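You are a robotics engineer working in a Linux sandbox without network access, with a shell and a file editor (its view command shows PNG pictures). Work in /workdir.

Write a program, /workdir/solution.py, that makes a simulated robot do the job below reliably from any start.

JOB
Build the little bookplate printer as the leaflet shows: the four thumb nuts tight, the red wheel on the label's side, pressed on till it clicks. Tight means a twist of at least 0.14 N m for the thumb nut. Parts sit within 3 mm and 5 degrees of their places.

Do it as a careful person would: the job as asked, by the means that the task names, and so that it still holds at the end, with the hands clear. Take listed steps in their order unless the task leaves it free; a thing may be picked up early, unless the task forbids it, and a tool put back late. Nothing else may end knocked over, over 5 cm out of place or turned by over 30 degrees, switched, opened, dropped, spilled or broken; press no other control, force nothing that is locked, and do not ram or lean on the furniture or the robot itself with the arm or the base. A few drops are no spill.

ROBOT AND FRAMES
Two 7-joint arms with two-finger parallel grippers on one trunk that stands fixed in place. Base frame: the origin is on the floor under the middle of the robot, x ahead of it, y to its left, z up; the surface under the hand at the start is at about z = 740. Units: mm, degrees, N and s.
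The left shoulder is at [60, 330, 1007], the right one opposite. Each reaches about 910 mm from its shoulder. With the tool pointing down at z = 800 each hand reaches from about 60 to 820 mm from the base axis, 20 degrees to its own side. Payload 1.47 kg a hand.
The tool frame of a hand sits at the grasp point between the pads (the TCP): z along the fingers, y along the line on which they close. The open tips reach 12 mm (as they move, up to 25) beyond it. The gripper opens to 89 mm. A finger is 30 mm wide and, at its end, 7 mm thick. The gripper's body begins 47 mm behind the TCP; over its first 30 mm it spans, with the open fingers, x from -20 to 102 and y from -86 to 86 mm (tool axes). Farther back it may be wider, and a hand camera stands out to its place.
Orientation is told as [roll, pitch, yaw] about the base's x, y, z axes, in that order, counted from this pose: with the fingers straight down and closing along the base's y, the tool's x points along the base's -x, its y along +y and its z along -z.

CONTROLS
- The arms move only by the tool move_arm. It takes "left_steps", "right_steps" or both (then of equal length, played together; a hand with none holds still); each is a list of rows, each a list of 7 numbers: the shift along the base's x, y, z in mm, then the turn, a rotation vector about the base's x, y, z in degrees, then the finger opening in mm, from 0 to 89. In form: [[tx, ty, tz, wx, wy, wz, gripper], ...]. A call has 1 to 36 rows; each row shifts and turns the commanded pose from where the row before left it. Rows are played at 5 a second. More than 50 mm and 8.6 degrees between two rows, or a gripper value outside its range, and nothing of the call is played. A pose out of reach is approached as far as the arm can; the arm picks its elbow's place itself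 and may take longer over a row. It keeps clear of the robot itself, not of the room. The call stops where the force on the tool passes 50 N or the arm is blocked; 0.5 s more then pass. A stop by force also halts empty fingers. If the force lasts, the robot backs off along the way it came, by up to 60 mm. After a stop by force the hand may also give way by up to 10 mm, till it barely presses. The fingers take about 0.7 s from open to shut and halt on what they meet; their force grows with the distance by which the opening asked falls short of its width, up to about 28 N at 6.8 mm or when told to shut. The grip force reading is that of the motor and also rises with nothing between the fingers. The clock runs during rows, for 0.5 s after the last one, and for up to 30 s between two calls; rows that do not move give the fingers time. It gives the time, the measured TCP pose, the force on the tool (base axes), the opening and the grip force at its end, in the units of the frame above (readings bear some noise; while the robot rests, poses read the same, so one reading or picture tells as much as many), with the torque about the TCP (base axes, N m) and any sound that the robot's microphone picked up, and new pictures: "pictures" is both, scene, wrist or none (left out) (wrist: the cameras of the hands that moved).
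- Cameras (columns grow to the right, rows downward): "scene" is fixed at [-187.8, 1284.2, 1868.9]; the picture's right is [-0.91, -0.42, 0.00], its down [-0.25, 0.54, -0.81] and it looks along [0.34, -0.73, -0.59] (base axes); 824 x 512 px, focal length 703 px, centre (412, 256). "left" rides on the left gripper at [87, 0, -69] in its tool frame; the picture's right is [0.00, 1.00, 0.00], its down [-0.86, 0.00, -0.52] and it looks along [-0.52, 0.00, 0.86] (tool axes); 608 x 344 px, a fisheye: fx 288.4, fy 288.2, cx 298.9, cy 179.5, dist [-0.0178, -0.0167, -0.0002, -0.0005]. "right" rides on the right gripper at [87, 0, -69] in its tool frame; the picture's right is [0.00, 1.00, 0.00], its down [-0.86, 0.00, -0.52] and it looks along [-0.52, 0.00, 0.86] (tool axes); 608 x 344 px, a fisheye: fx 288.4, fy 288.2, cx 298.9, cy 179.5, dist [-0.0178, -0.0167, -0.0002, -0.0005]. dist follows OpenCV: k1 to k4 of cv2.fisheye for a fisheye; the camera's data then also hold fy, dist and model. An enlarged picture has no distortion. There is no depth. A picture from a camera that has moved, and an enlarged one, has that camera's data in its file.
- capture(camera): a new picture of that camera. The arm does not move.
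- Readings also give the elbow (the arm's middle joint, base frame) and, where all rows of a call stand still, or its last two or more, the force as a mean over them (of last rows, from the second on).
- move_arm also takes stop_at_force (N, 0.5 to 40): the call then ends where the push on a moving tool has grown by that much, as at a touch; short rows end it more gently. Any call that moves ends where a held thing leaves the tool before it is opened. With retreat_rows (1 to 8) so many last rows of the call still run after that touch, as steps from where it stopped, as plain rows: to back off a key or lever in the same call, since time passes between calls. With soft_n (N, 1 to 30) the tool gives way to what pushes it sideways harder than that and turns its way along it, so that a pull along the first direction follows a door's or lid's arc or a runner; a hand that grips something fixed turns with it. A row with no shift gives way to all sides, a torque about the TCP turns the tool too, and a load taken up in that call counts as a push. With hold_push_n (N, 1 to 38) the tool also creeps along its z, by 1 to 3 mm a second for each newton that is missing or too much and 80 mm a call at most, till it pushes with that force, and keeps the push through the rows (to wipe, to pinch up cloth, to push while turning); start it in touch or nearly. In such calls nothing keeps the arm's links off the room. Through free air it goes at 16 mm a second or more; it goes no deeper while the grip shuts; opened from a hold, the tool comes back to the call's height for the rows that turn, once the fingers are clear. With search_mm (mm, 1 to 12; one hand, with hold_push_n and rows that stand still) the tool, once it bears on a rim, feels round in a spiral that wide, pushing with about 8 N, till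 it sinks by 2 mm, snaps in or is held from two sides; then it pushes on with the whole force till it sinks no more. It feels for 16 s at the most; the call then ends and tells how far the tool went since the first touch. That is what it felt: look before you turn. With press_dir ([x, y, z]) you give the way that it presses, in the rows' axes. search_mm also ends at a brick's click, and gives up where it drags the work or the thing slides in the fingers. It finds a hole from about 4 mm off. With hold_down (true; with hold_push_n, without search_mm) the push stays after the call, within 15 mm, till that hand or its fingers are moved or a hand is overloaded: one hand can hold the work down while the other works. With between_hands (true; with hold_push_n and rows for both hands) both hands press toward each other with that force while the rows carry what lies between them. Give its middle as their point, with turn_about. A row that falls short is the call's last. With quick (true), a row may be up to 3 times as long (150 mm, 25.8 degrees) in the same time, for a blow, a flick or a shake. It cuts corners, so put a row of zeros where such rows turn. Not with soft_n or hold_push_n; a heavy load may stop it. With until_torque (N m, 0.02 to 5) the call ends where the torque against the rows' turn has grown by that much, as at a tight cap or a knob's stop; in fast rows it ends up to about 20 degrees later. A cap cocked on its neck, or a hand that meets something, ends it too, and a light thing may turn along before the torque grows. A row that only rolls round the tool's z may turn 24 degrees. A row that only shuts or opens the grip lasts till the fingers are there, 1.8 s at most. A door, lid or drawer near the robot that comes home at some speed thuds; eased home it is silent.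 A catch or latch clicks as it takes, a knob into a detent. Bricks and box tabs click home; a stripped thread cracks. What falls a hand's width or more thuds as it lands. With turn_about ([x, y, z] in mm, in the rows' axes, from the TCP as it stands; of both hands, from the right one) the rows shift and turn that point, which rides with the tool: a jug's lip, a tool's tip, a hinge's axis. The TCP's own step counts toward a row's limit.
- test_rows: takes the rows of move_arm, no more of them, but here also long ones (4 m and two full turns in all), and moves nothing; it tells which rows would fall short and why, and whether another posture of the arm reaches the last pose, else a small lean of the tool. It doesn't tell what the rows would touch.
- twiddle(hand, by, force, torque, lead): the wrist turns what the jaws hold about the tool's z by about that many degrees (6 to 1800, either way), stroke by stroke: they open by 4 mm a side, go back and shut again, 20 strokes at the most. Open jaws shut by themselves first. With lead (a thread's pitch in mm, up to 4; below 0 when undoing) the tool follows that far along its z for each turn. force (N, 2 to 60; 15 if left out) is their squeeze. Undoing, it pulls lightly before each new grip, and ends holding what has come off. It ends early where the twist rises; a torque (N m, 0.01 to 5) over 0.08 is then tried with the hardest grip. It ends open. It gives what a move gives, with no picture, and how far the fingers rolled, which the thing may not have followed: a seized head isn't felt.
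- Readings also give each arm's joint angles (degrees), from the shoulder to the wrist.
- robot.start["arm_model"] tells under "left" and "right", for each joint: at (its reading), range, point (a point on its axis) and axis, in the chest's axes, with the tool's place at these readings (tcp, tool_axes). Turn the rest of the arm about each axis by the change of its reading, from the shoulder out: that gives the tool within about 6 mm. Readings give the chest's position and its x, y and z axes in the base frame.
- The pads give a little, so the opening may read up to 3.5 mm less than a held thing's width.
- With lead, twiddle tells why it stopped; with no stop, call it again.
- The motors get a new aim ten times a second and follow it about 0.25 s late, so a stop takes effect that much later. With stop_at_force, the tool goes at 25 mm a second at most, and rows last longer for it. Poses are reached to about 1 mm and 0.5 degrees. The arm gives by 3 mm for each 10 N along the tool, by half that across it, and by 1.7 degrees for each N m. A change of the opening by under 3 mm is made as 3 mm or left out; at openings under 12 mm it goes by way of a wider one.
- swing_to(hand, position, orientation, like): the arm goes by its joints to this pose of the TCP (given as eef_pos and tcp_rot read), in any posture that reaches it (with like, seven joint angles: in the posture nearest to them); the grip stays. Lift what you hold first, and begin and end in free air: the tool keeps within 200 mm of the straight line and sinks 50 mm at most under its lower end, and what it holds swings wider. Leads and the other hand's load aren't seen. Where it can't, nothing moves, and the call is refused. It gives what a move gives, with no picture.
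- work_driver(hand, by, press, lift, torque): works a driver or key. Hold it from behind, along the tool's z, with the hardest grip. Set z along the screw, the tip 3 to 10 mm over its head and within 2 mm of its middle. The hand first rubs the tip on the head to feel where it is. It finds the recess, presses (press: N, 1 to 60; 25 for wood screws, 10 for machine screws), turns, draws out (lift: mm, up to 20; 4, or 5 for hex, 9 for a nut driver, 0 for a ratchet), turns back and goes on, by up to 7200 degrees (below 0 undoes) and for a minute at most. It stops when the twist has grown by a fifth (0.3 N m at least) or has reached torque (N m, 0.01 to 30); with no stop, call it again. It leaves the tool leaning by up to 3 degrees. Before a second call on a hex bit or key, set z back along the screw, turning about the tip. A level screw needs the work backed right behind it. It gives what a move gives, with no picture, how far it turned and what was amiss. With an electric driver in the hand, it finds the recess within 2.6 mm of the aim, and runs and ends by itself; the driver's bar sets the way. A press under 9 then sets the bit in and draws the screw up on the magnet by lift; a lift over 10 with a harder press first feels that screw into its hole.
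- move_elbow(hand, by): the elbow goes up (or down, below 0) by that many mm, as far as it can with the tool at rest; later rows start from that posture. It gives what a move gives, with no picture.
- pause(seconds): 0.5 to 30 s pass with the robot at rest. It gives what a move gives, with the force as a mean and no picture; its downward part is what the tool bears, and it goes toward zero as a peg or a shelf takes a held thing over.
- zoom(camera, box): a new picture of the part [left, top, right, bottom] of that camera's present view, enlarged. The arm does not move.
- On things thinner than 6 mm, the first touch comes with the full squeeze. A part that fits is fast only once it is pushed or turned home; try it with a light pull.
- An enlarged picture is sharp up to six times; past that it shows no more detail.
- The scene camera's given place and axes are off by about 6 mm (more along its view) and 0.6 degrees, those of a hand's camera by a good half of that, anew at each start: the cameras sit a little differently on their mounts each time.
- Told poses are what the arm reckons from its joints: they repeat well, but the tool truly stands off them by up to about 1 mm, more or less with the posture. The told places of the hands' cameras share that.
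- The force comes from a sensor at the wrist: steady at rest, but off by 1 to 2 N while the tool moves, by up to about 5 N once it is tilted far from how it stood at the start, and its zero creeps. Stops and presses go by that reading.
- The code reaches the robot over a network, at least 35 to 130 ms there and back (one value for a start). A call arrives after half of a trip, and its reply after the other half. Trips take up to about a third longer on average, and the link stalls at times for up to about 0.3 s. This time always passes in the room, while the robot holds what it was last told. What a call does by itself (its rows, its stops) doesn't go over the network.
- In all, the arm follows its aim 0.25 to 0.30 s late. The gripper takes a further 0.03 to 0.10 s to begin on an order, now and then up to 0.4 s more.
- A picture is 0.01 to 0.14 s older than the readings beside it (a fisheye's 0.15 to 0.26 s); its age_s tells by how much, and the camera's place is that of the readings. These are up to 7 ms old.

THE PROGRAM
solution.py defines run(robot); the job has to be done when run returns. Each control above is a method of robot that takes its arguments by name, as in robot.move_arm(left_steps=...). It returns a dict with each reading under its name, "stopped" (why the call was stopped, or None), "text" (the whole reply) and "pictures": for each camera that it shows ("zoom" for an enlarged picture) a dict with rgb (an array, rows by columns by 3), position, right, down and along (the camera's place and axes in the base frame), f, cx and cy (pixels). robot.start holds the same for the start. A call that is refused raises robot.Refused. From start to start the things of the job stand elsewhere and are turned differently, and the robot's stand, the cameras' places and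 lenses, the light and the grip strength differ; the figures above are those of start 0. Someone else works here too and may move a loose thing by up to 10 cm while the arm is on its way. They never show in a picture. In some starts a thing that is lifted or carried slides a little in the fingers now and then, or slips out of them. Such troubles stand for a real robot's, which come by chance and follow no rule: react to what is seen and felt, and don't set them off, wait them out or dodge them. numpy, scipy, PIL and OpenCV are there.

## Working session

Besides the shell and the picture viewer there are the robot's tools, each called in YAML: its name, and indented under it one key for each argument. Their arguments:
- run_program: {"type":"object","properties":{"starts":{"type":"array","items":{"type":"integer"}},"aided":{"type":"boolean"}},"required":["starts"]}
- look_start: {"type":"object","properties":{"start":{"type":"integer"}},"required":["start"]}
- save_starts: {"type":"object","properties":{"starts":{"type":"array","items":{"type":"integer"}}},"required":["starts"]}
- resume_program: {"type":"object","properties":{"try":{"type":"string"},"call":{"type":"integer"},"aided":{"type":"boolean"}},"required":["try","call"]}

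Start 0 reads:
clock: 0.0
left_eef_pos: [369.4, 130.4, 1093.4]
left_tcp_rot: [0.0, 0.0, 0.0]
left_force: [0.0, 0.0, 0.0]
left_moment: [0.0, 0.0, 0.0]
left_finger_gap: 88.7
left_finger_force: 0.0
left_joint angles: [53.8, -22.3, -16.7, 117.1, -6.3, 84.4, -141.0]
left_elbow: [34.0, 391.0, 1296.8]
right_eef_pos: [396.8, -237.4, 1068.9]
right_tcp_rot: [-0.1, 0.0, 0.0]
right_force: [0.0, 0.0, 0.0]
right_moment: [0.0, 0.0, 0.0]
right_finger_gap: 88.7
right_finger_force: 0.1
right_joint angles: [76.4, -39.1, -43.2, 123.0, -25.7, 88.0, -138.8]
right_elbow: [57.8, -489.1, 1257.7]
chest position: [0.1, -0.0, 1006.9]
chest axes: [[1.0, 0.0, 0.0], [0.0, 1.0, 0.0], [0.0, 0.0, 1.0]]
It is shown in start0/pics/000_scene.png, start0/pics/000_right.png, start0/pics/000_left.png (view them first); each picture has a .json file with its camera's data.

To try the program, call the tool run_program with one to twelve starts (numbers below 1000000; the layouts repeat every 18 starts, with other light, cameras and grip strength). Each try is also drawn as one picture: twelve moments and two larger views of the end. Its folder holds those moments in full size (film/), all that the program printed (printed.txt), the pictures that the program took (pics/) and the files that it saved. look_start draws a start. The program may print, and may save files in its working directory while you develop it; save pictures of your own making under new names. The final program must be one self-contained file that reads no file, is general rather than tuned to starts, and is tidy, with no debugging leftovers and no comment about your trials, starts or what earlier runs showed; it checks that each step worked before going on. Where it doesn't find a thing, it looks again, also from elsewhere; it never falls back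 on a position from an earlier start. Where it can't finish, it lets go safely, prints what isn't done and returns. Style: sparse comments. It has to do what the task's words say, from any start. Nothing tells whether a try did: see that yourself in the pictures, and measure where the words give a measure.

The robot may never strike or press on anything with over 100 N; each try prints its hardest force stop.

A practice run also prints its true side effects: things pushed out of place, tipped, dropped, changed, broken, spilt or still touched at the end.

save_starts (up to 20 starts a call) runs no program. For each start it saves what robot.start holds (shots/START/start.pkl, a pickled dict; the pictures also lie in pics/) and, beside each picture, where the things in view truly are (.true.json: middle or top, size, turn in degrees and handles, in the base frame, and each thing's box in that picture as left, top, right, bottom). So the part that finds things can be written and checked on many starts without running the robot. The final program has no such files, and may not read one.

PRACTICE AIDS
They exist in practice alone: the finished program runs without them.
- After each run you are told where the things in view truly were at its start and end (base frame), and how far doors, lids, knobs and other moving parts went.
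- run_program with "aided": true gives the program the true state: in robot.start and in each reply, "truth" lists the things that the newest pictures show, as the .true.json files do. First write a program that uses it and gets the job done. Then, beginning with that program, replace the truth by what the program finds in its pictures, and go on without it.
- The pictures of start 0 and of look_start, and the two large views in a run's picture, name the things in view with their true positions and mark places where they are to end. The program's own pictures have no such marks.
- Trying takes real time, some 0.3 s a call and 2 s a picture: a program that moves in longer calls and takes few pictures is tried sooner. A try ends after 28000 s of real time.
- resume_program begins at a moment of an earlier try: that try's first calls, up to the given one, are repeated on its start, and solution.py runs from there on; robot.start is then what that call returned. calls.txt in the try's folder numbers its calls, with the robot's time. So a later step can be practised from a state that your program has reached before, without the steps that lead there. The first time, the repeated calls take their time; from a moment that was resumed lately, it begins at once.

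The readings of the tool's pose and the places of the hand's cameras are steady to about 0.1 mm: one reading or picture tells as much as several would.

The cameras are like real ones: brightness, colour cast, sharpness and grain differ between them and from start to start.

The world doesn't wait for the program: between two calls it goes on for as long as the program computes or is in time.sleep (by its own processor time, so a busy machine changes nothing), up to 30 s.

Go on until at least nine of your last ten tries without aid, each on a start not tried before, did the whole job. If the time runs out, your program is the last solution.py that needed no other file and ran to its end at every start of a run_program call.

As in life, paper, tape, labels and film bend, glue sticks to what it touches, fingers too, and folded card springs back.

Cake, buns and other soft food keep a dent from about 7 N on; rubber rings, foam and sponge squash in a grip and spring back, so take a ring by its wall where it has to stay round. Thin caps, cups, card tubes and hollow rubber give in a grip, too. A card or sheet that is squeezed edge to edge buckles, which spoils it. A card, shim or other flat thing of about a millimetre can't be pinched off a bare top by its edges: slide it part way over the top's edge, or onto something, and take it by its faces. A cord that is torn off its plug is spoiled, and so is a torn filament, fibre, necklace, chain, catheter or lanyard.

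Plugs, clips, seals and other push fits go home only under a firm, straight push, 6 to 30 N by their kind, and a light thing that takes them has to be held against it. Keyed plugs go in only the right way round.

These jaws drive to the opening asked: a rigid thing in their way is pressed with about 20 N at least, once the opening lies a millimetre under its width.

```bash
cd /workdir && ls -laR . | head -50 && cat start0/pics/*.json | head -150; nproc; free -g
```

```text
.:
total 16
drwxr-xr-x  4 agent agent 4096 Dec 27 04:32 .
drwxr-xr-x 22 root  root  4096 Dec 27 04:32 ..
drwxr-xr-x  2 agent agent 4096 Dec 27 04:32 pics
drwxr-xr-x  3 agent agent 4096 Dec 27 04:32 start0

./pics:
total 8
drwxr-xr-x 2 agent agent 4096 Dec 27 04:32 .
drwxr-xr-x 4 agent agent 4096 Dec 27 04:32 ..

./start0:
total 12
drwxr-xr-x 3 agent agent 4096 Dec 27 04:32 .
drwxr-xr-x 4 agent agent 4096 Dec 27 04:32 ..
drwxr-xr-x 2 agent agent 4096 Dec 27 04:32 pics

./start0/pics:
total 1384
drwxr-xr-x 2 agent agent   4096 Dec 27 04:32 .
drwxr-xr-x 3 agent agent   4096 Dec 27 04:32 ..
-rw-r--r-- 1 agent agent    273 Jan  1  1970 000_left.json
-rw-r--r-- 1 agent agent 347103 Jan  1  1970 000_left.png
-rw-r--r-- 1 agent agent    275 Jan  1  1970 000_right.json
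-rw-r--r-- 1 agent agent 343325 Jan  1  1970 000_right.png
-rw-r--r-- 1 agent agent    198 Jan  1  1970 000_scene.json
-rw-r--r-- 1 agent agent 700693 Jan  1  1970 000_scene.png
{"position": [283.7, 130.9, 1162.8], "right": [-0.0011, 1.0, -0.0008], "down": [0.8567, 0.0014, 0.5157], "along": [0.5157, -0.0002, -0.8567], "f": 288.4, "cx": 298.9, "cy": 179.5, "fy": 288.2, "dist": [-0.0178, -0.0167, -0.0002, -0.0005], "model": "fisheye", "age_s": 0.23}{"position": [311.6, -237.6, 1137.9], "right": [-0.0015, 1.0, -0.0017], "down": [0.8568, 0.0022, 0.5156], "along": [0.5156, -0.0006, -0.8568], "f": 288.4, "cx": 298.9, "cy": 179.5, "fy": 288.2, "dist": [-0.0178, -0.0167, -0.0002, -0.0005], "model": "fisheye", "age_s": 0.177}{"position": [-187.8, 1284.2, 1868.9], "right": [-0.9093, -0.4162, 0.0], "down": [-0.2456, 0.5366, -0.8073], "along": [0.336, -0.7341, -0.5901], "f": 703.4, "cx": 412.0, "cy": 256.0, "age_s": 0.116}2
               total        used        free      shared  buff/cache   available
Mem:               3           0           3           0           0           3
Swap:              0           0           0
```

View /workdir/start0/pics/000_scene.png

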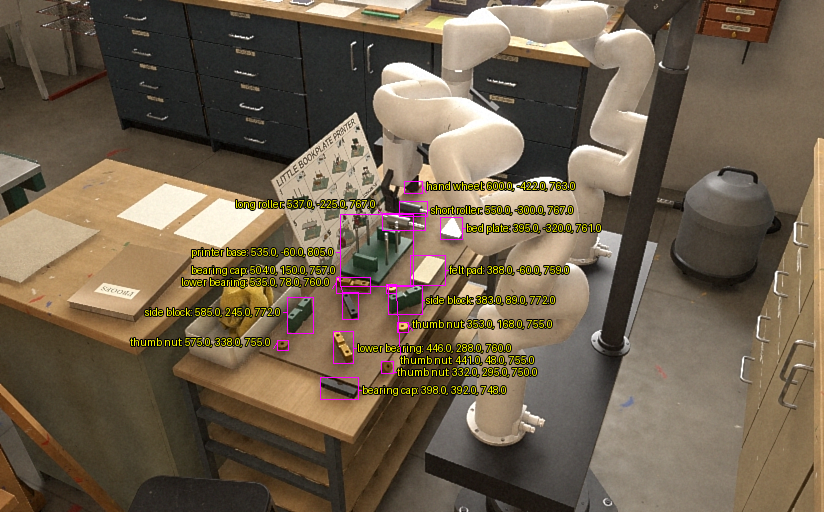

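View /workdir/start0/pics/000_right.png

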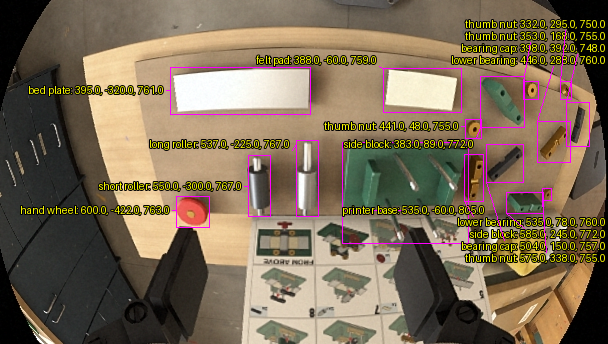

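View /workdir/start0/pics/000_left.png

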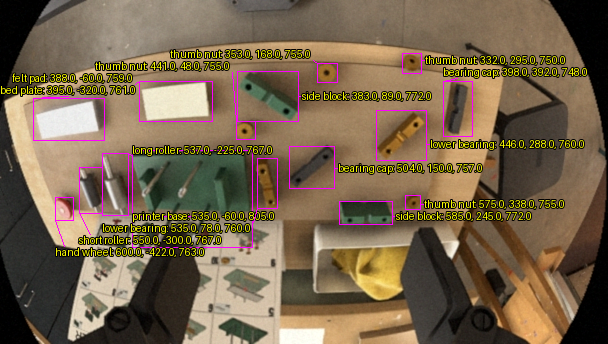

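save_starts:
  starts: [0,1,2,3,4,5,6,7,8,9,10,11,12,13,14,15,16,17]

```text
shots/0: start.pkl, pics/000_scene.true.json, pics/000_right.true.json, pics/000_left.true.json
shots/1: start.pkl, pics/000_scene.true.json, pics/000_right.true.json, pics/000_left.true.json
shots/2: start.pkl, pics/000_scene.true.json, pics/000_right.true.json, pics/000_left.true.json
shots/3: start.pkl, pics/000_scene.true.json, pics/000_right.true.json, pics/000_left.true.json
shots/4: start.pkl, pics/000_scene.true.json, pics/000_right.true.json, pics/000_left.true.json
shots/5: start.pkl, pics/000_scene.true.json, pics/000_right.true.json, pics/000_left.true.json
shots/6: start.pkl, pics/000_scene.true.json, pics/000_right.true.json, pics/000_left.true.json
shots/7: start.pkl, pics/000_scene.true.json, pics/000_right.true.json, pics/000_left.true.json
shots/8: start.pkl, pics/000_scene.true.json, pics/000_right.true.json, pics/000_left.true.json
shots/9: start.pkl, pics/000_scene.true.json, pics/000_right.true.json, pics/000_left.true.json
shots/10: start.pkl, pics/000_scene.true.json, pics/000_right.true.json, pics/000_left.true.json
shots/11: start.pkl, pics/000_scene.true.json, pics/000_right.true.json, pics/000_left.true.json
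shots/12: start.pkl, pics/000_scene.true.json, pics/000_right.true.json, pics/000_left.true.json
shots/13: start.pkl, pics/000_scene.true.json, pics/000_right.true.json, pics/000_left.true.json
shots/14: start.pkl, pics/000_scene.true.json, pics/000_right.true.json, pics/000_left.true.json
shots/15: start.pkl, pics/000_scene.true.json, pics/000_right.true.json, pics/000_left.true.json
shots/16: start.pkl, pics/000_scene.true.json, pics/000_right.true.json, pics/000_left.true.json
shots/17: start.pkl, pics/000_scene.true.json, pics/000_right.true.json, pics/000_left.true.json
```

```bash
cd /workdir && ls -R shots | head -30; ls pics | head; python3 -c "import cv2, scipy, numpy, sys; print(cv2.__version__, scipy.__version__, numpy.__version__, sys.version)"; pip list 2>/dev/null
```

```text
shots:
0
1
10
11
12
13
14
15
16
17
2
3
4
5
6
7
8
9

shots/0:
pics
start.pkl

shots/0/pics:
000_left.json
000_left.png
000_left.true.json
000_right.json
000_right.png
4.12.0 1.16.1 2.3.5 3.13.15 (main, Aug  5 2026, 12:25:43) [GCC 15.3.0]
```

```bash
cd /workdir && cat shots/0/pics/000_scene.true.json; echo; python3 -c "
import pickle
d=pickle.load(open('shots/0/start.pkl','rb'))
for k,v in d.items():
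    if k=='pictures':
        for c,p in v.items(): print(c,{a:(b.shape if hasattr(b,'shape') else b) for a,b in p.items()})
    else: print(k,repr(v))
"
```

```text
{"time_s": 0.0, "things": [{"name": "printer base", "centre": [535.0, -60.0, 805.0], "size": [210.0, 116.0, 112.0], "yaw": -90.0, "tilt": 0, "foot_top_z": [749.0, 861.0], "box": [340, 214, 413, 286]}, {"name": "lower bearing", "centre": [535.0, 78.0, 760.0], "size": [84.0, 16.0, 22.0], "yaw": -171.0, "tilt": 0, "foot_top_z": [749.0, 771.0], "box": [336, 277, 370, 293]}, {"name": "lower bearing", "centre": [446.0, 288.0, 760.0], "size": [84.0, 16.0, 22.0], "yaw": -40.0, "tilt": 0, "foot_top_z": [749.0, 771.0], "box": [333, 331, 353, 363]}, {"name": "side block", "centre": [585.0, 245.0, 772.0], "size": [84.0, 16.0, 46.0], "yaw": -90.0, "tilt": 0, "foot_top_z": [749.0, 795.0], "box": [287, 297, 313, 333]}, {"name": "side block", "centre": [383.0, 89.0, 772.0], "size": [84.0, 16.0, 46.0], "yaw": 55.0, "tilt": 0, "foot_top_z": [749.0, 795.0], "box": [388, 285, 422, 314]}, {"name": "bearing cap", "centre": [398.0, 392.0, 748.0], "size": [84.0, 16.0, 16.0], "yaw": -1.0, "tilt": 90, "foot_top_z": [740.0, 756.0], "box": [320, 377, 358, 399]}, {"name": "bearing cap", "centre": [504.0, 150.0, 757.0], "size": [84.0, 16.0, 16.0], "yaw": -45.0, "tilt": 0, "foot_top_z": [749.0, 765.0], "box": [342, 292, 358, 319]}, {"name": "short roller", "centre": [550.0, -300.0, 767.0], "size": [32.0, 32.0, 106.0], "yaw": -90.0, "tilt": 90, "foot_top_z": [751.0, 783.0], "box": [399, 201, 427, 216]}, {"name": "long roller", "centre": [537.0, -225.0, 767.0], "size": [32.0, 32.0, 131.0], "yaw": -90.0, "tilt": 90, "foot_top_z": [751.0, 783.0], "box": [382, 213, 425, 230]}, {"name": "bed plate", "centre": [395.0, -320.0, 761.0], "size": [190.0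, 56.0, 8.0], "yaw": -90.0, "tilt": 0, "foot_top_z": [757.0, 765.0], "box": [440, 217, 462, 239]}, {"name": "felt pad", "centre": [388.0, -60.0, 759.0], "size": [110.0, 52.0, 5.0], "yaw": -90.0, "tilt": 0, "foot_top_z": [757.0, 762.0], "box": [410, 255, 445, 285]}, {"name": "thumb nut", "centre": [441.0, 48.0, 755.0], "size": [26.0, 26.0, 13.0], "yaw": -90.0, "tilt": 0, "foot_top_z": [749.0, 762.0], "box": [386, 284, 396, 293]}, {"name": "thumb nut", "centre": [353.0, 168.0, 755.0], "size": [26.0, 26.0, 13.0], "yaw": -169.0, "tilt": 0, "foot_top_z": [749.0, 762.0], "box": [397, 322, 408, 332]}, {"name": "thumb nut", "centre": [332.0, 295.0, 750.0], "size": [26.0, 26.0, 13.0], "yaw": -38.0, "tilt": 44, "foot_top_z": [734.0, 767.0], "box": [381, 361, 393, 373]}, {"name": "thumb nut", "centre": [575.0, 338.0, 755.0], "size": [26.0, 26.0, 13.0], "yaw": 65.0, "tilt": 0, "foot_top_z": [749.0, 762.0], "box": [277, 340, 288, 350]}, {"name": "hand wheel", "centre": [600.0, -422.0, 763.0], "size": [58.0, 58.0, 28.0], "yaw": 67.0, "tilt": 0, "foot_top_z": [749.0, 777.0], "box": [404, 181, 422, 193]}]}
stopped None
text 'clock: 0.0\nleft_eef_pos: [369.4, 130.4, 1093.4]\nleft_tcp_rot: [0.0, 0.0, 0.0]\nleft_force: [0.0, 0.0, 0.0]\nleft_moment: [0.0, 0.0, 0.0]\nleft_finger_gap: 88.7\nleft_finger_force: 0.0\nleft_joint angles: [53.8, -22.3, -16.7, 117.1, -6.3, 84.4, -141.0]\nleft_elbow: [34.0, 391.0, 1296.8]\nright_eef_pos: [396.8, -237.4, 1068.9]\nright_tcp_rot: [-0.1, 0.0, 0.0]\nright_force: [0.0, 0.0, 0.0]\nright_moment: [0.0, 0.0, 0.0]\nright_finger_gap: 88.7\nright_finger_force: 0.1\nright_joint angles: [76.4, -39.1, -43.2, 123.0, -25.7, 88.0, -138.8]\nright_elbow: [57.8, -489.1, 1257.7]\nchest position: [0.1, -0.0, 1006.9]\nchest axes: [[1.0, 0.0, 0.0], [0.0, 1.0, 0.0], [0.0, 0.0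, 1.0]]'
clock 0.0
left_eef_pos [369.4, 130.4, 1093.4]
left_tcp_rot [0.0, 0.0, 0.0]
left_force [0.0, 0.0, 0.0]
left_moment [0.0, 0.0, 0.0]
left_finger_gap 88.7
left_finger_force 0.0
left_joint angles [53.8, -22.3, -16.7, 117.1, -6.3, 84.4, -141.0]
left_elbow [34.0, 391.0, 1296.8]
right_eef_pos [396.8, -237.4, 1068.9]
right_tcp_rot [-0.1, 0.0, 0.0]
right_force [0.0, 0.0, 0.0]
right_moment [0.0, 0.0, 0.0]
right_finger_gap 88.7
right_finger_force 0.1
right_joint angles [76.4, -39.1, -43.2, 123.0, -25.7, 88.0, -138.8]
right_elbow [57.8, -489.1, 1257.7]
chest position [0.1, -0.0, 1006.9]
chest axes [[1.0, 0.0, 0.0], [0.0, 1.0, 0.0], [0.0, 0.0, 1.0]]
scene {'position': (3,), 'right': (3,), 'down': (3,), 'along': (3,), 'f': 703.4, 'cx': 412.0, 'cy': 256.0, 'age_s': 0.116, 'rgb': (512, 824, 3)}
right {'position': (3,), 'right': (3,), 'down': (3,), 'along': (3,), 'f': 288.4, 'cx': 298.9, 'cy': 179.5, 'fy': 288.2, 'dist': (4,), 'model': 'fisheye', 'age_s': 0.177, 'rgb': (344, 608, 3)}
left {'position': (3,), 'right': (3,), 'down': (3,), 'along': (3,), 'f': 288.4, 'cx': 298.9, 'cy': 179.5, 'fy': 288.2, 'dist': (4,), 'model': 'fisheye', 'age_s': 0.23, 'rgb': (344, 608, 3)}
arm_model {'left': {'at': [53.82, -22.3, -16.65, 117.12, -6.25, 84.37, -141.01], 'range': [[-175.0, 175.0], [-116.0, 118.0], [-175.0, 175.0], [-3.0, 181.0], [-175.0, 175.0], [-95.0, 178.0], [-175.0, 175.0]], 'point': [[60.0, 330.0, 0.0], [60.0, 330.0, 0.0], [-5.6, 419.7, 271.1], [34.0, 391.1, 290.2], [310.2, 178.5, 333.2], [310.2, 178.5, 333.2], [369.3, 130.7, 236.2]], 'axis': [[0.0, 0.0, -1.0], [0.8071, 0.5904, 0.0], [0.224, -0.3063, -0.9252], [0.6167, 0.7796, -0.1087], [-0.7738, 0.6258, 0.0983], [0.6288, 0.7775, -0.0004], [0.0003, 0.0002, 1.0]], 'slides': [False, False, False, False, False, False, False], 'tcp':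 [369.2, 130.7, 86.4], 'tool_axes': [[-1.0, -0.0004, 0.0003], [-0.0004, 1.0, -0.0002], [-0.0003, -0.0002, -1.0]]}, 'right': {'at': [76.35, -39.12, -43.24, 122.95, -25.66, 88.0, -138.81], 'range': [[-175.0, 175.0], [-116.0, 118.0], [-175.0, 175.0], [-3.0, 181.0], [-175.0, 175.0], [-95.0, 178.0], [-175.0, 175.0]], 'point': [[60.0, -330.0, 0.0], [60.0, -330.0, 0.0], [16.4, -509.6, 227.3], [58.3, -489.3, 251.5], [339.7, -287.2, 308.8], [339.7, -287.2, 308.8], [396.8, -237.2, 211.7]], 'axis': [[0.0, 0.0, 1.0], [-0.9718, 0.2359, 0.0], [-0.1489, -0.6131, 0.7759], [-0.5825, 0.6884, 0.4322], [0.7515, 0.6588, -0.0364], [-0.6592, 0.752, -0.0005], [-0.0007, -0.0013, -1.0]], 'slides': [False, False, False, False, False, False, False], 'tcp': [396.7, -237.4, 61.9], 'tool_axes': [[-1.0, -0.0008, 0.0007], [-0.0008, 1.0, -0.0013], [-0.0007, -0.0013, -1.0]]}}
```

```bash
cd /workdir && mkdir -p tmp && python3 -c "
import cv2,numpy as np
for name,rng in (('a',range(0,6)),('b',range(6,12)),('c',range(12,18))):
    ims=[np.hstack([cv2.imread(f'shots/{s}/pics/000_right.png'),cv2.imread(f'shots/{s}/pics/000_left.png')]) for s in rng]
    cv2.imwrite(f'tmp/m_{name}.png',np.vstack(ims))
"
```

```text
(no output)
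```

View /workdir/tmp/m_a.png

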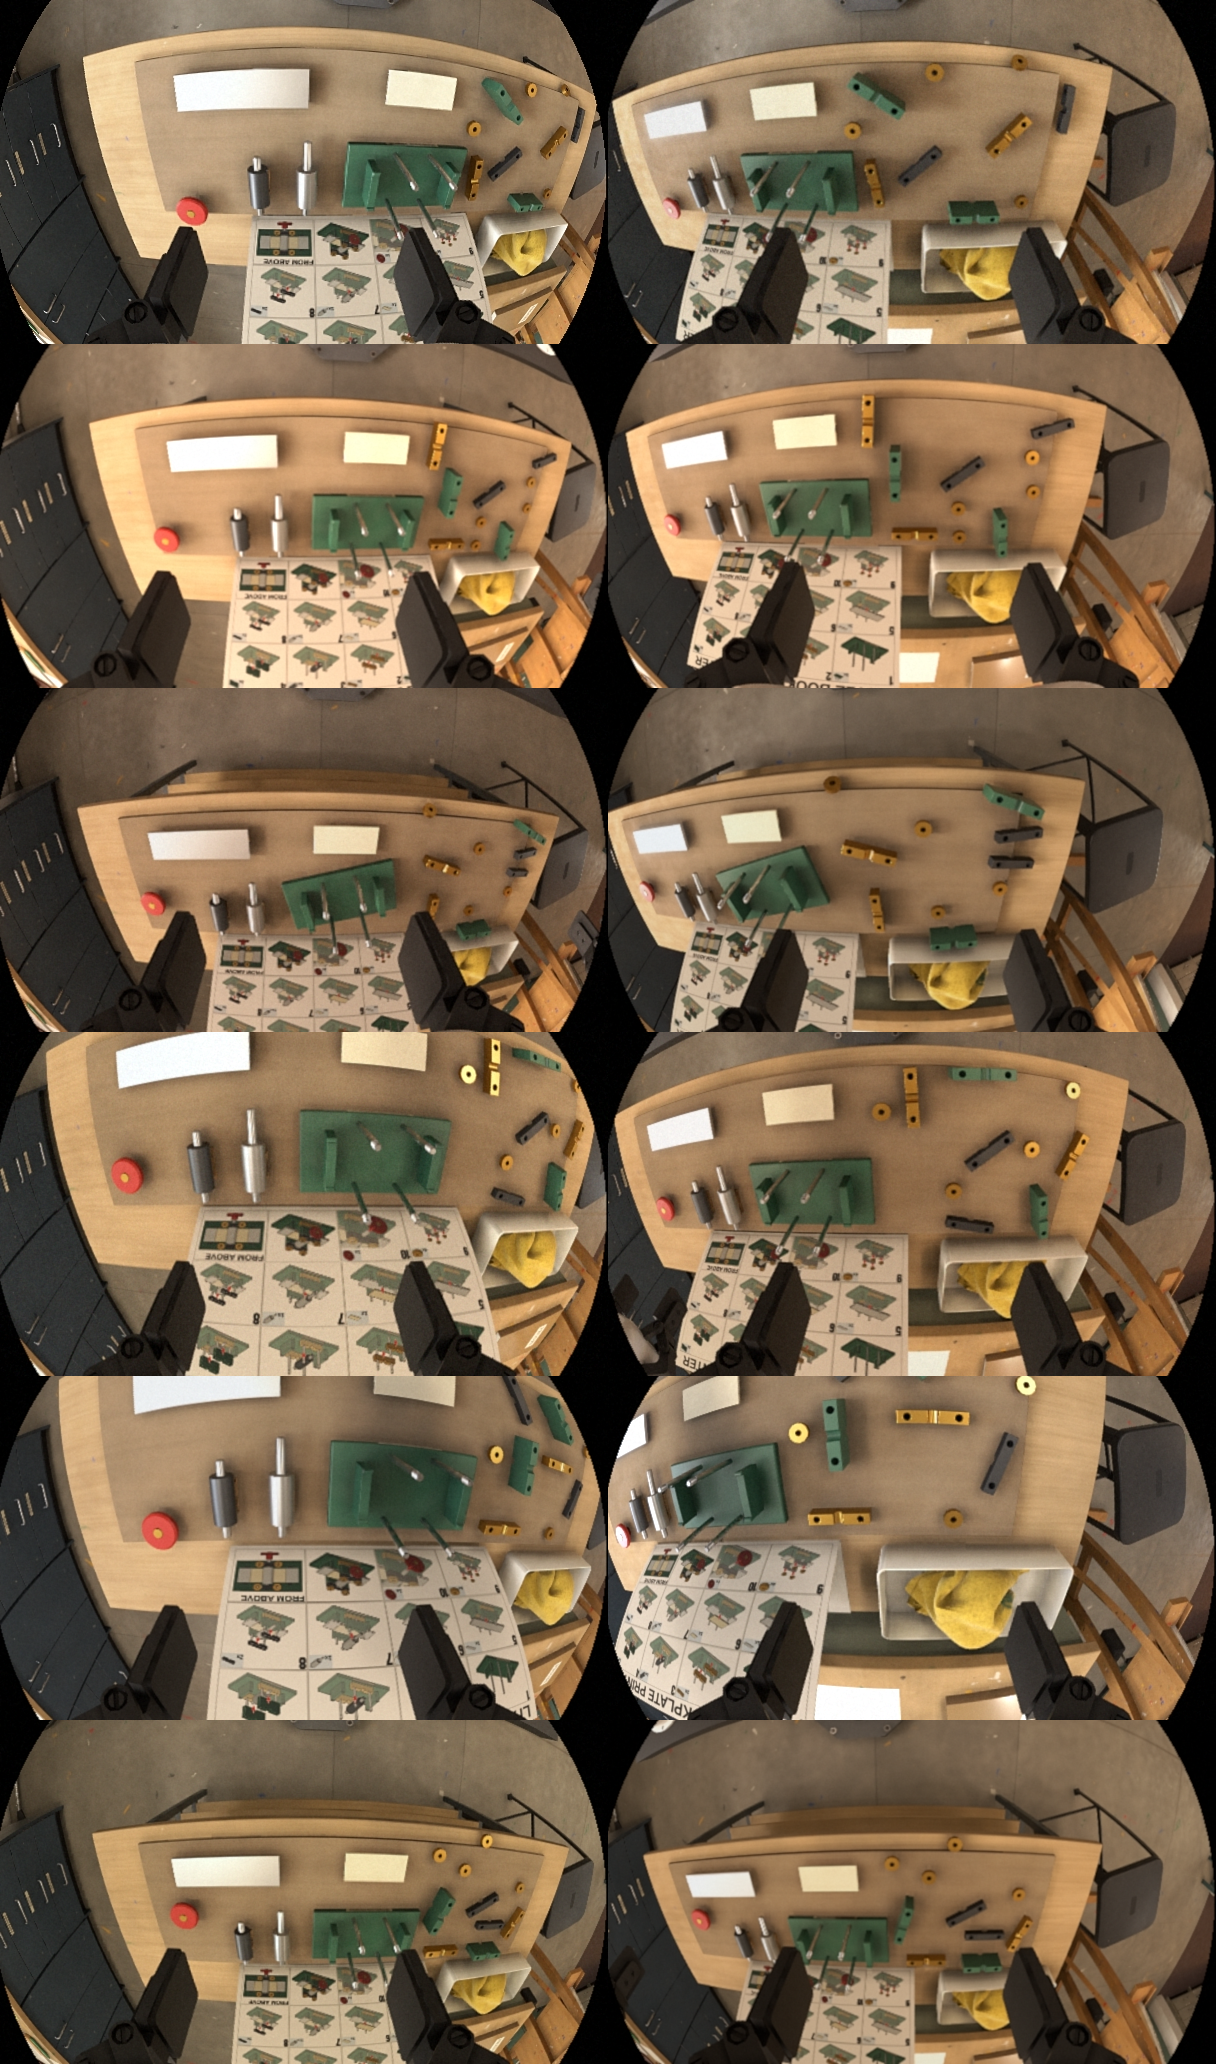

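```bash
cd /workdir && python3 -c "
import json
for s in range(18):
    th={}
    for c in ('scene','left','right'):
        for t in json.load(open(f'shots/{s}/pics/000_{c}.true.json'))['things']:
            th[(t['name'],tuple(t['centre']))]=t
    print('--',s,len(th))
    print('; '.join(f\"{t['name']} {[int(v) for v in t['centre']]} y{int(t['yaw'])}\"+(f\" T{t['tilt']}\" if t['tilt'] else '') for t in th.values()))
"
```

```text
-- 0 16
printer base [535, -60, 805] y-90; lower bearing [535, 78, 760] y-171; lower bearing [446, 288, 760] y-40; side block [585, 245, 772] y-90; side block [383, 89, 772] y55; bearing cap [398, 392, 748] y-1 T90; bearing cap [504, 150, 757] y-45; short roller [550, -300, 767] y-90 T90; long roller [537, -225, 767] y-90 T90; bed plate [395, -320, 761] y-90; felt pad [388, -60, 759] y-90; thumb nut [441, 48, 755] y-90; thumb nut [353, 168, 755] y-169; thumb nut [332, 295, 750] y-38 T44; thumb nut [575, 338, 755] y65; hand wheel [600, -422, 763] y67
-- 1 16
printer base [535, -60, 805] y-90; lower bearing [585, 125, 760] y-90; lower bearing [375, 49, 760] y177; side block [575, 285, 772] y-170; side block [460, 91, 772] y0; bearing cap [371, 360, 757] y113; bearing cap [466, 204, 757] y-50; short roller [550, -300, 767] y-90 T90; long roller [537, -225, 767] y-90 T90; bed plate [395, -320, 761] y-90; felt pad [388, -60, 759] y-90; thumb nut [593, 210, 755] y132; thumb nut [494, 341, 755] y-135; thumb nut [428, 326, 755] y41; thumb nut [532, 202, 755] y116; hand wheel [565, -457, 763] y32
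-- 2 16
printer base [609, -57, 805] y105; lower bearing [653, 143, 760] y-176; lower bearing [538, 137, 760] y74; side block [708, 279, 772] y95; side block [447, 346, 772] y74; bearing cap [557, 367, 756] y-97 T11; bearing cap [506, 371, 756] y-86 T11; short roller [650, -300, 767] y-90 T90; long roller [637, -225, 767] y-90 T90; bed plate [495, -320, 761] y-90; felt pad [488, -60, 759] y-90; thumb nut [499, 218, 755] y-74; thumb nut [432, 88, 751] y-116 T48; thumb nut [608, 354, 755] y-38; thumb nut [658, 249, 755] y44; hand wheel [626, -445, 763] y-92
-- 3 16
printer base [485, -10, 805] y-90; lower bearing [335, 155, 760] y-176; lower bearing [410, 418, 760] y160; side block [511, 371, 772] y16; side block [296, 247, 772] y94; bearing cap [413, 272, 757] y-49; bearing cap [546, 255, 757] y80; short roller [500, -250, 767] y-90 T90; long roller [487, -175, 767] y-90 T90; bed plate [345, -270, 761] y-90; felt pad [338, -10, 759] y-90; thumb nut [406, 340, 755] y-13; thumb nut [481, 221, 755] y127; thumb nut [303, 399, 755] y27; thumb nut [356, 113, 755] y38; hand wheel [505, -375, 763] y-112
-- 4 16
printer base [480, 73, 805] y-90; lower bearing [531, 258, 760] y-90; lower bearing [401, 379, 760] y-90; side block [323, 341, 772] y47; side block [418, 267, 772] y2; bearing cap [317, 252, 757] y-142; bearing cap [457, 467, 757] y-19; short roller [495, -167, 767] y-90 T90; long roller [482, -92, 767] y-90 T90; bed plate [340, -186, 761] y-90; felt pad [333, 74, 759] y-90; thumb nut [536, 410, 755] y135; thumb nut [277, 483, 750] y-30 T42; thumb nut [349, 494, 755] y-60; thumb nut [414, 214, 755] y34; hand wheel [536, -267, 763] y16
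-- 5 16
printer base [635, 40, 805] y-90; lower bearing [685, 225, 760] y-90; lower bearing [617, 421, 760] y-19; side block [685, 345, 772] y-90; side block [571, 178, 772] y-16; bearing cap [620, 345, 757] y-90; bearing cap [566, 299, 757] y-57; short roller [650, -200, 767] y-90 T90; long roller [637, -125, 767] y-90 T90; bed plate [495, -220, 761] y-90; felt pad [488, 40, 759] y-90; thumb nut [521, 400, 755] y-76; thumb nut [487, 223, 755] y150; thumb nut [460, 158, 755] y74; thumb nut [426, 267, 746] y91; hand wheel [583, -310, 763] y-99
-- 6 16
printer base [546, -89, 805] y-90; lower bearing [634, 123, 760] y-90; lower bearing [500, 281, 760] y-113; side block [515, 362, 772] y-163; side block [653, 221, 772] y93; bearing cap [627, 312, 757] y-155; bearing cap [410, 81, 757] y36; short roller [600, -302, 767] y-90 T90; long roller [587, -227, 767] y-90 T90; bed plate [445, -323, 761] y-90; felt pad [437, -63, 759] y-90; thumb nut [422, 344, 755] y-131; thumb nut [502, 193, 755] y5; thumb nut [515, 95, 755] y-140; thumb nut [577, 49, 755] y53; hand wheel [591, -466, 763] y118
-- 7 16
printer base [585, -60, 805] y-90; lower bearing [635, 125, 760] y-90; lower bearing [480, 100, 760] y45; side block [622, 284, 772] y55; side block [596, 109, 772] y-77; bearing cap [545, 194, 757] y84; bearing cap [376, 252, 748] y87 T90; short roller [600, -300, 767] y-90 T90; long roller [587, -225, 767] y-90 T90; bed plate [445, -320, 761] y-90; felt pad [438, -60, 759] y-90; thumb nut [540, 295, 755] y-83; thumb nut [477, 206, 755] y-42; thumb nut [489, 330, 755] y-63; thumb nut [401, 112, 755] y-22; hand wheel [526, -432, 763] y-156
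-- 8 16
printer base [502, 28, 805] y-83; lower bearing [580, 204, 760] y120; lower bearing [387, 466, 760] y36; side block [495, 421, 772] y-72; side block [518, 207, 772] y-94; bearing cap [468, 309, 757] y-26; bearing cap [537, 316, 757] y-84; short roller [546, -196, 767] y-90 T90; long roller [534, -121, 767] y-90 T90; bed plate [391, -215, 761] y-90; felt pad [385, 45, 759] y-90; thumb nut [325, 308, 752] y-86 T90; thumb nut [456, 226, 755] y-19; thumb nut [331, 367, 751] y-56 T44; thumb nut [365, 170, 755] y-94; hand wheel [477, -360, 763] y47
-- 9 16
printer base [490, -35, 805] y89; lower bearing [442, 334, 760] y100; lower bearing [339, 410, 760] y-34; side block [517, 387, 772] y73; side block [470, 175, 772] y-90; bearing cap [357, 88, 757] y180; bearing cap [405, 175, 757] y-90; short roller [500, -250, 767] y-90 T90; long roller [487, -175, 767] y-90 T90; bed plate [345, -270, 761] y-90; felt pad [338, -10, 759] y-90; thumb nut [414, 257, 755] y99; thumb nut [370, 270, 755] y-21; thumb nut [355, 135, 755] y-146; thumb nut [518, 175, 755] y23; hand wheel [527, -431, 763] y133
-- 10 16
printer base [582, 129, 805] y-90; lower bearing [623, 288, 760] y-45; lower bearing [502, 434, 760] y-90; side block [624, 424, 772] y65; side block [567, 314, 772] y-90; bearing cap [567, 434, 757] y-90; bearing cap [477, 281, 757] y-84; short roller [597, -111, 767] y-90 T90; long roller [585, -36, 767] y-90 T90; bed plate [442, -131, 761] y-90; felt pad [435, 129, 759] y-90; thumb nut [436, 541, 755] y-169; thumb nut [393, 273, 755] y179; thumb nut [483, 524, 755] y53; thumb nut [380, 360, 751] y33 T49; hand wheel [647, -217, 763] y157
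-- 11 16
printer base [585, -10, 805] y-90; lower bearing [484, 239, 760] y-43; lower bearing [547, 399, 760] y155; side block [601, 309, 772] y-76; side block [555, 169, 772] y-79; bearing cap [451, 307, 757] y-8; bearing cap [373, 233, 748] y93; short roller [600, -250, 767] y-90 T90; long roller [587, -175, 767] y-90 T90; bed plate [445, -270, 761] y-90; felt pad [438, -10, 759] y-90; thumb nut [403, 353, 755] y177; thumb nut [448, 102, 755] y-160; thumb nut [378, 115, 752] y-95 T90; thumb nut [528, 309, 755] y-31; hand wheel [602, -422, 763] y92
-- 12 16
printer base [685, 40, 805] y-90; lower bearing [740, 283, 760] y108; lower bearing [725, 403, 760] y173; side block [519, 332, 772] y172; side block [571, 135, 772] y158; bearing cap [658, 394, 757] y-94; bearing cap [528, 482, 754] y151 T14; short roller [700, -200, 767] y-90 T90; long roller [687, -125, 767] y-90 T90; bed plate [545, -220, 761] y-90; felt pad [538, 40, 759] y-90; thumb nut [625, 280, 755] y16; thumb nut [629, 192, 755] y2; thumb nut [672, 242, 755] y-124; thumb nut [540, 424, 755] y179; hand wheel [713, -263, 763] y-168
-- 13 16
printer base [585, 90, 805] y-90; lower bearing [385, 443, 759] y116 T19; lower bearing [530, 517, 760] y175; side block [571, 464, 772] y-180; side block [462, 183, 772] y18; bearing cap [568, 341, 757] y-5; bearing cap [459, 373, 757] y102; short roller [600, -150, 767] y-90 T90; long roller [587, -75, 767] y-90 T90; bed plate [445, -170, 761] y-90; felt pad [438, 90, 759] y-90; thumb nut [403, 348, 755] y-46; thumb nut [623, 412, 755] y-131; thumb nut [428, 529, 748] y-104 T18; thumb nut [461, 289, 755] y125; hand wheel [665, -228, 763] y53
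-- 14 16
printer base [585, 40, 805] y-90; lower bearing [535, 360, 760] y94; lower bearing [396, 391, 760] y-86; side block [530, 268, 772] y-44; side block [598, 299, 772] y-80; bearing cap [574, 456, 757] y-85; bearing cap [488, 151, 757] y-86; short roller [600, -200, 767] y-90 T90; long roller [587, -125, 767] y-90 T90; bed plate [445, -220, 761] y-90; felt pad [438, 40, 759] y-90; thumb nut [635, 225, 755] y-61; thumb nut [441, 167, 755] y-76; thumb nut [374, 274, 746] y-177; thumb nut [382, 196, 751] y-65 T47; hand wheel [617, -382, 763] y163
-- 15 16
printer base [685, -60, 805] y-90; lower bearing [735, 125, 760] y-90; lower bearing [621, 178, 760] y-63; side block [712, 234, 772] y-137; side block [670, 125, 772] y-90; bearing cap [529, 258, 757] y86; bearing cap [628, 345, 757] y-104; short roller [700, -300, 767] y-90 T90; long roller [687, -225, 767] y-90 T90; bed plate [545, -320, 761] y-90; felt pad [538, -60, 759] y-90; thumb nut [695, 344, 755] y-19; thumb nut [525, 352, 755] y-111; thumb nut [622, 104, 755] y-3; thumb nut [577, 336, 755] y53; hand wheel [663, -399, 763] y-44
-- 16 16
printer base [635, 90, 805] y-90; lower bearing [554, 399, 760] y116; lower bearing [510, 228, 760] y93; side block [681, 493, 772] y-100; side block [620, 275, 772] y-90; bearing cap [683, 365, 757] y-83; bearing cap [564, 247, 757] y54; short roller [650, -150, 767] y-90 T90; long roller [637, -75, 767] y-90 T90; bed plate [495, -170, 761] y-90; felt pad [488, 90, 759] y-90; thumb nut [578, 314, 755] y90; thumb nut [504, 519, 755] y-68; thumb nut [528, 323, 755] y96; thumb nut [592, 475, 755] y-168; hand wheel [600, -269, 763] y57
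-- 17 16
printer base [635, 90, 805] y-90; lower bearing [685, 275, 760] y-90; lower bearing [508, 423, 760] y163; side block [685, 395, 772] y-90; side block [648, 300, 772] y-90; bearing cap [621, 412, 757] y-168; bearing cap [587, 309, 757] y-95; short roller [650, -150, 767] y-90 T90; long roller [637, -75, 767] y-90 T90; bed plate [495, -170, 761] y-90; felt pad [488, 90, 759] y-90; thumb nut [503, 310, 755] y-140; thumb nut [429, 430, 748] y-138 T17; thumb nut [511, 476, 755] y-4; thumb nut [443, 299, 755] y139; hand wheel [685, -308, 763] y84
```

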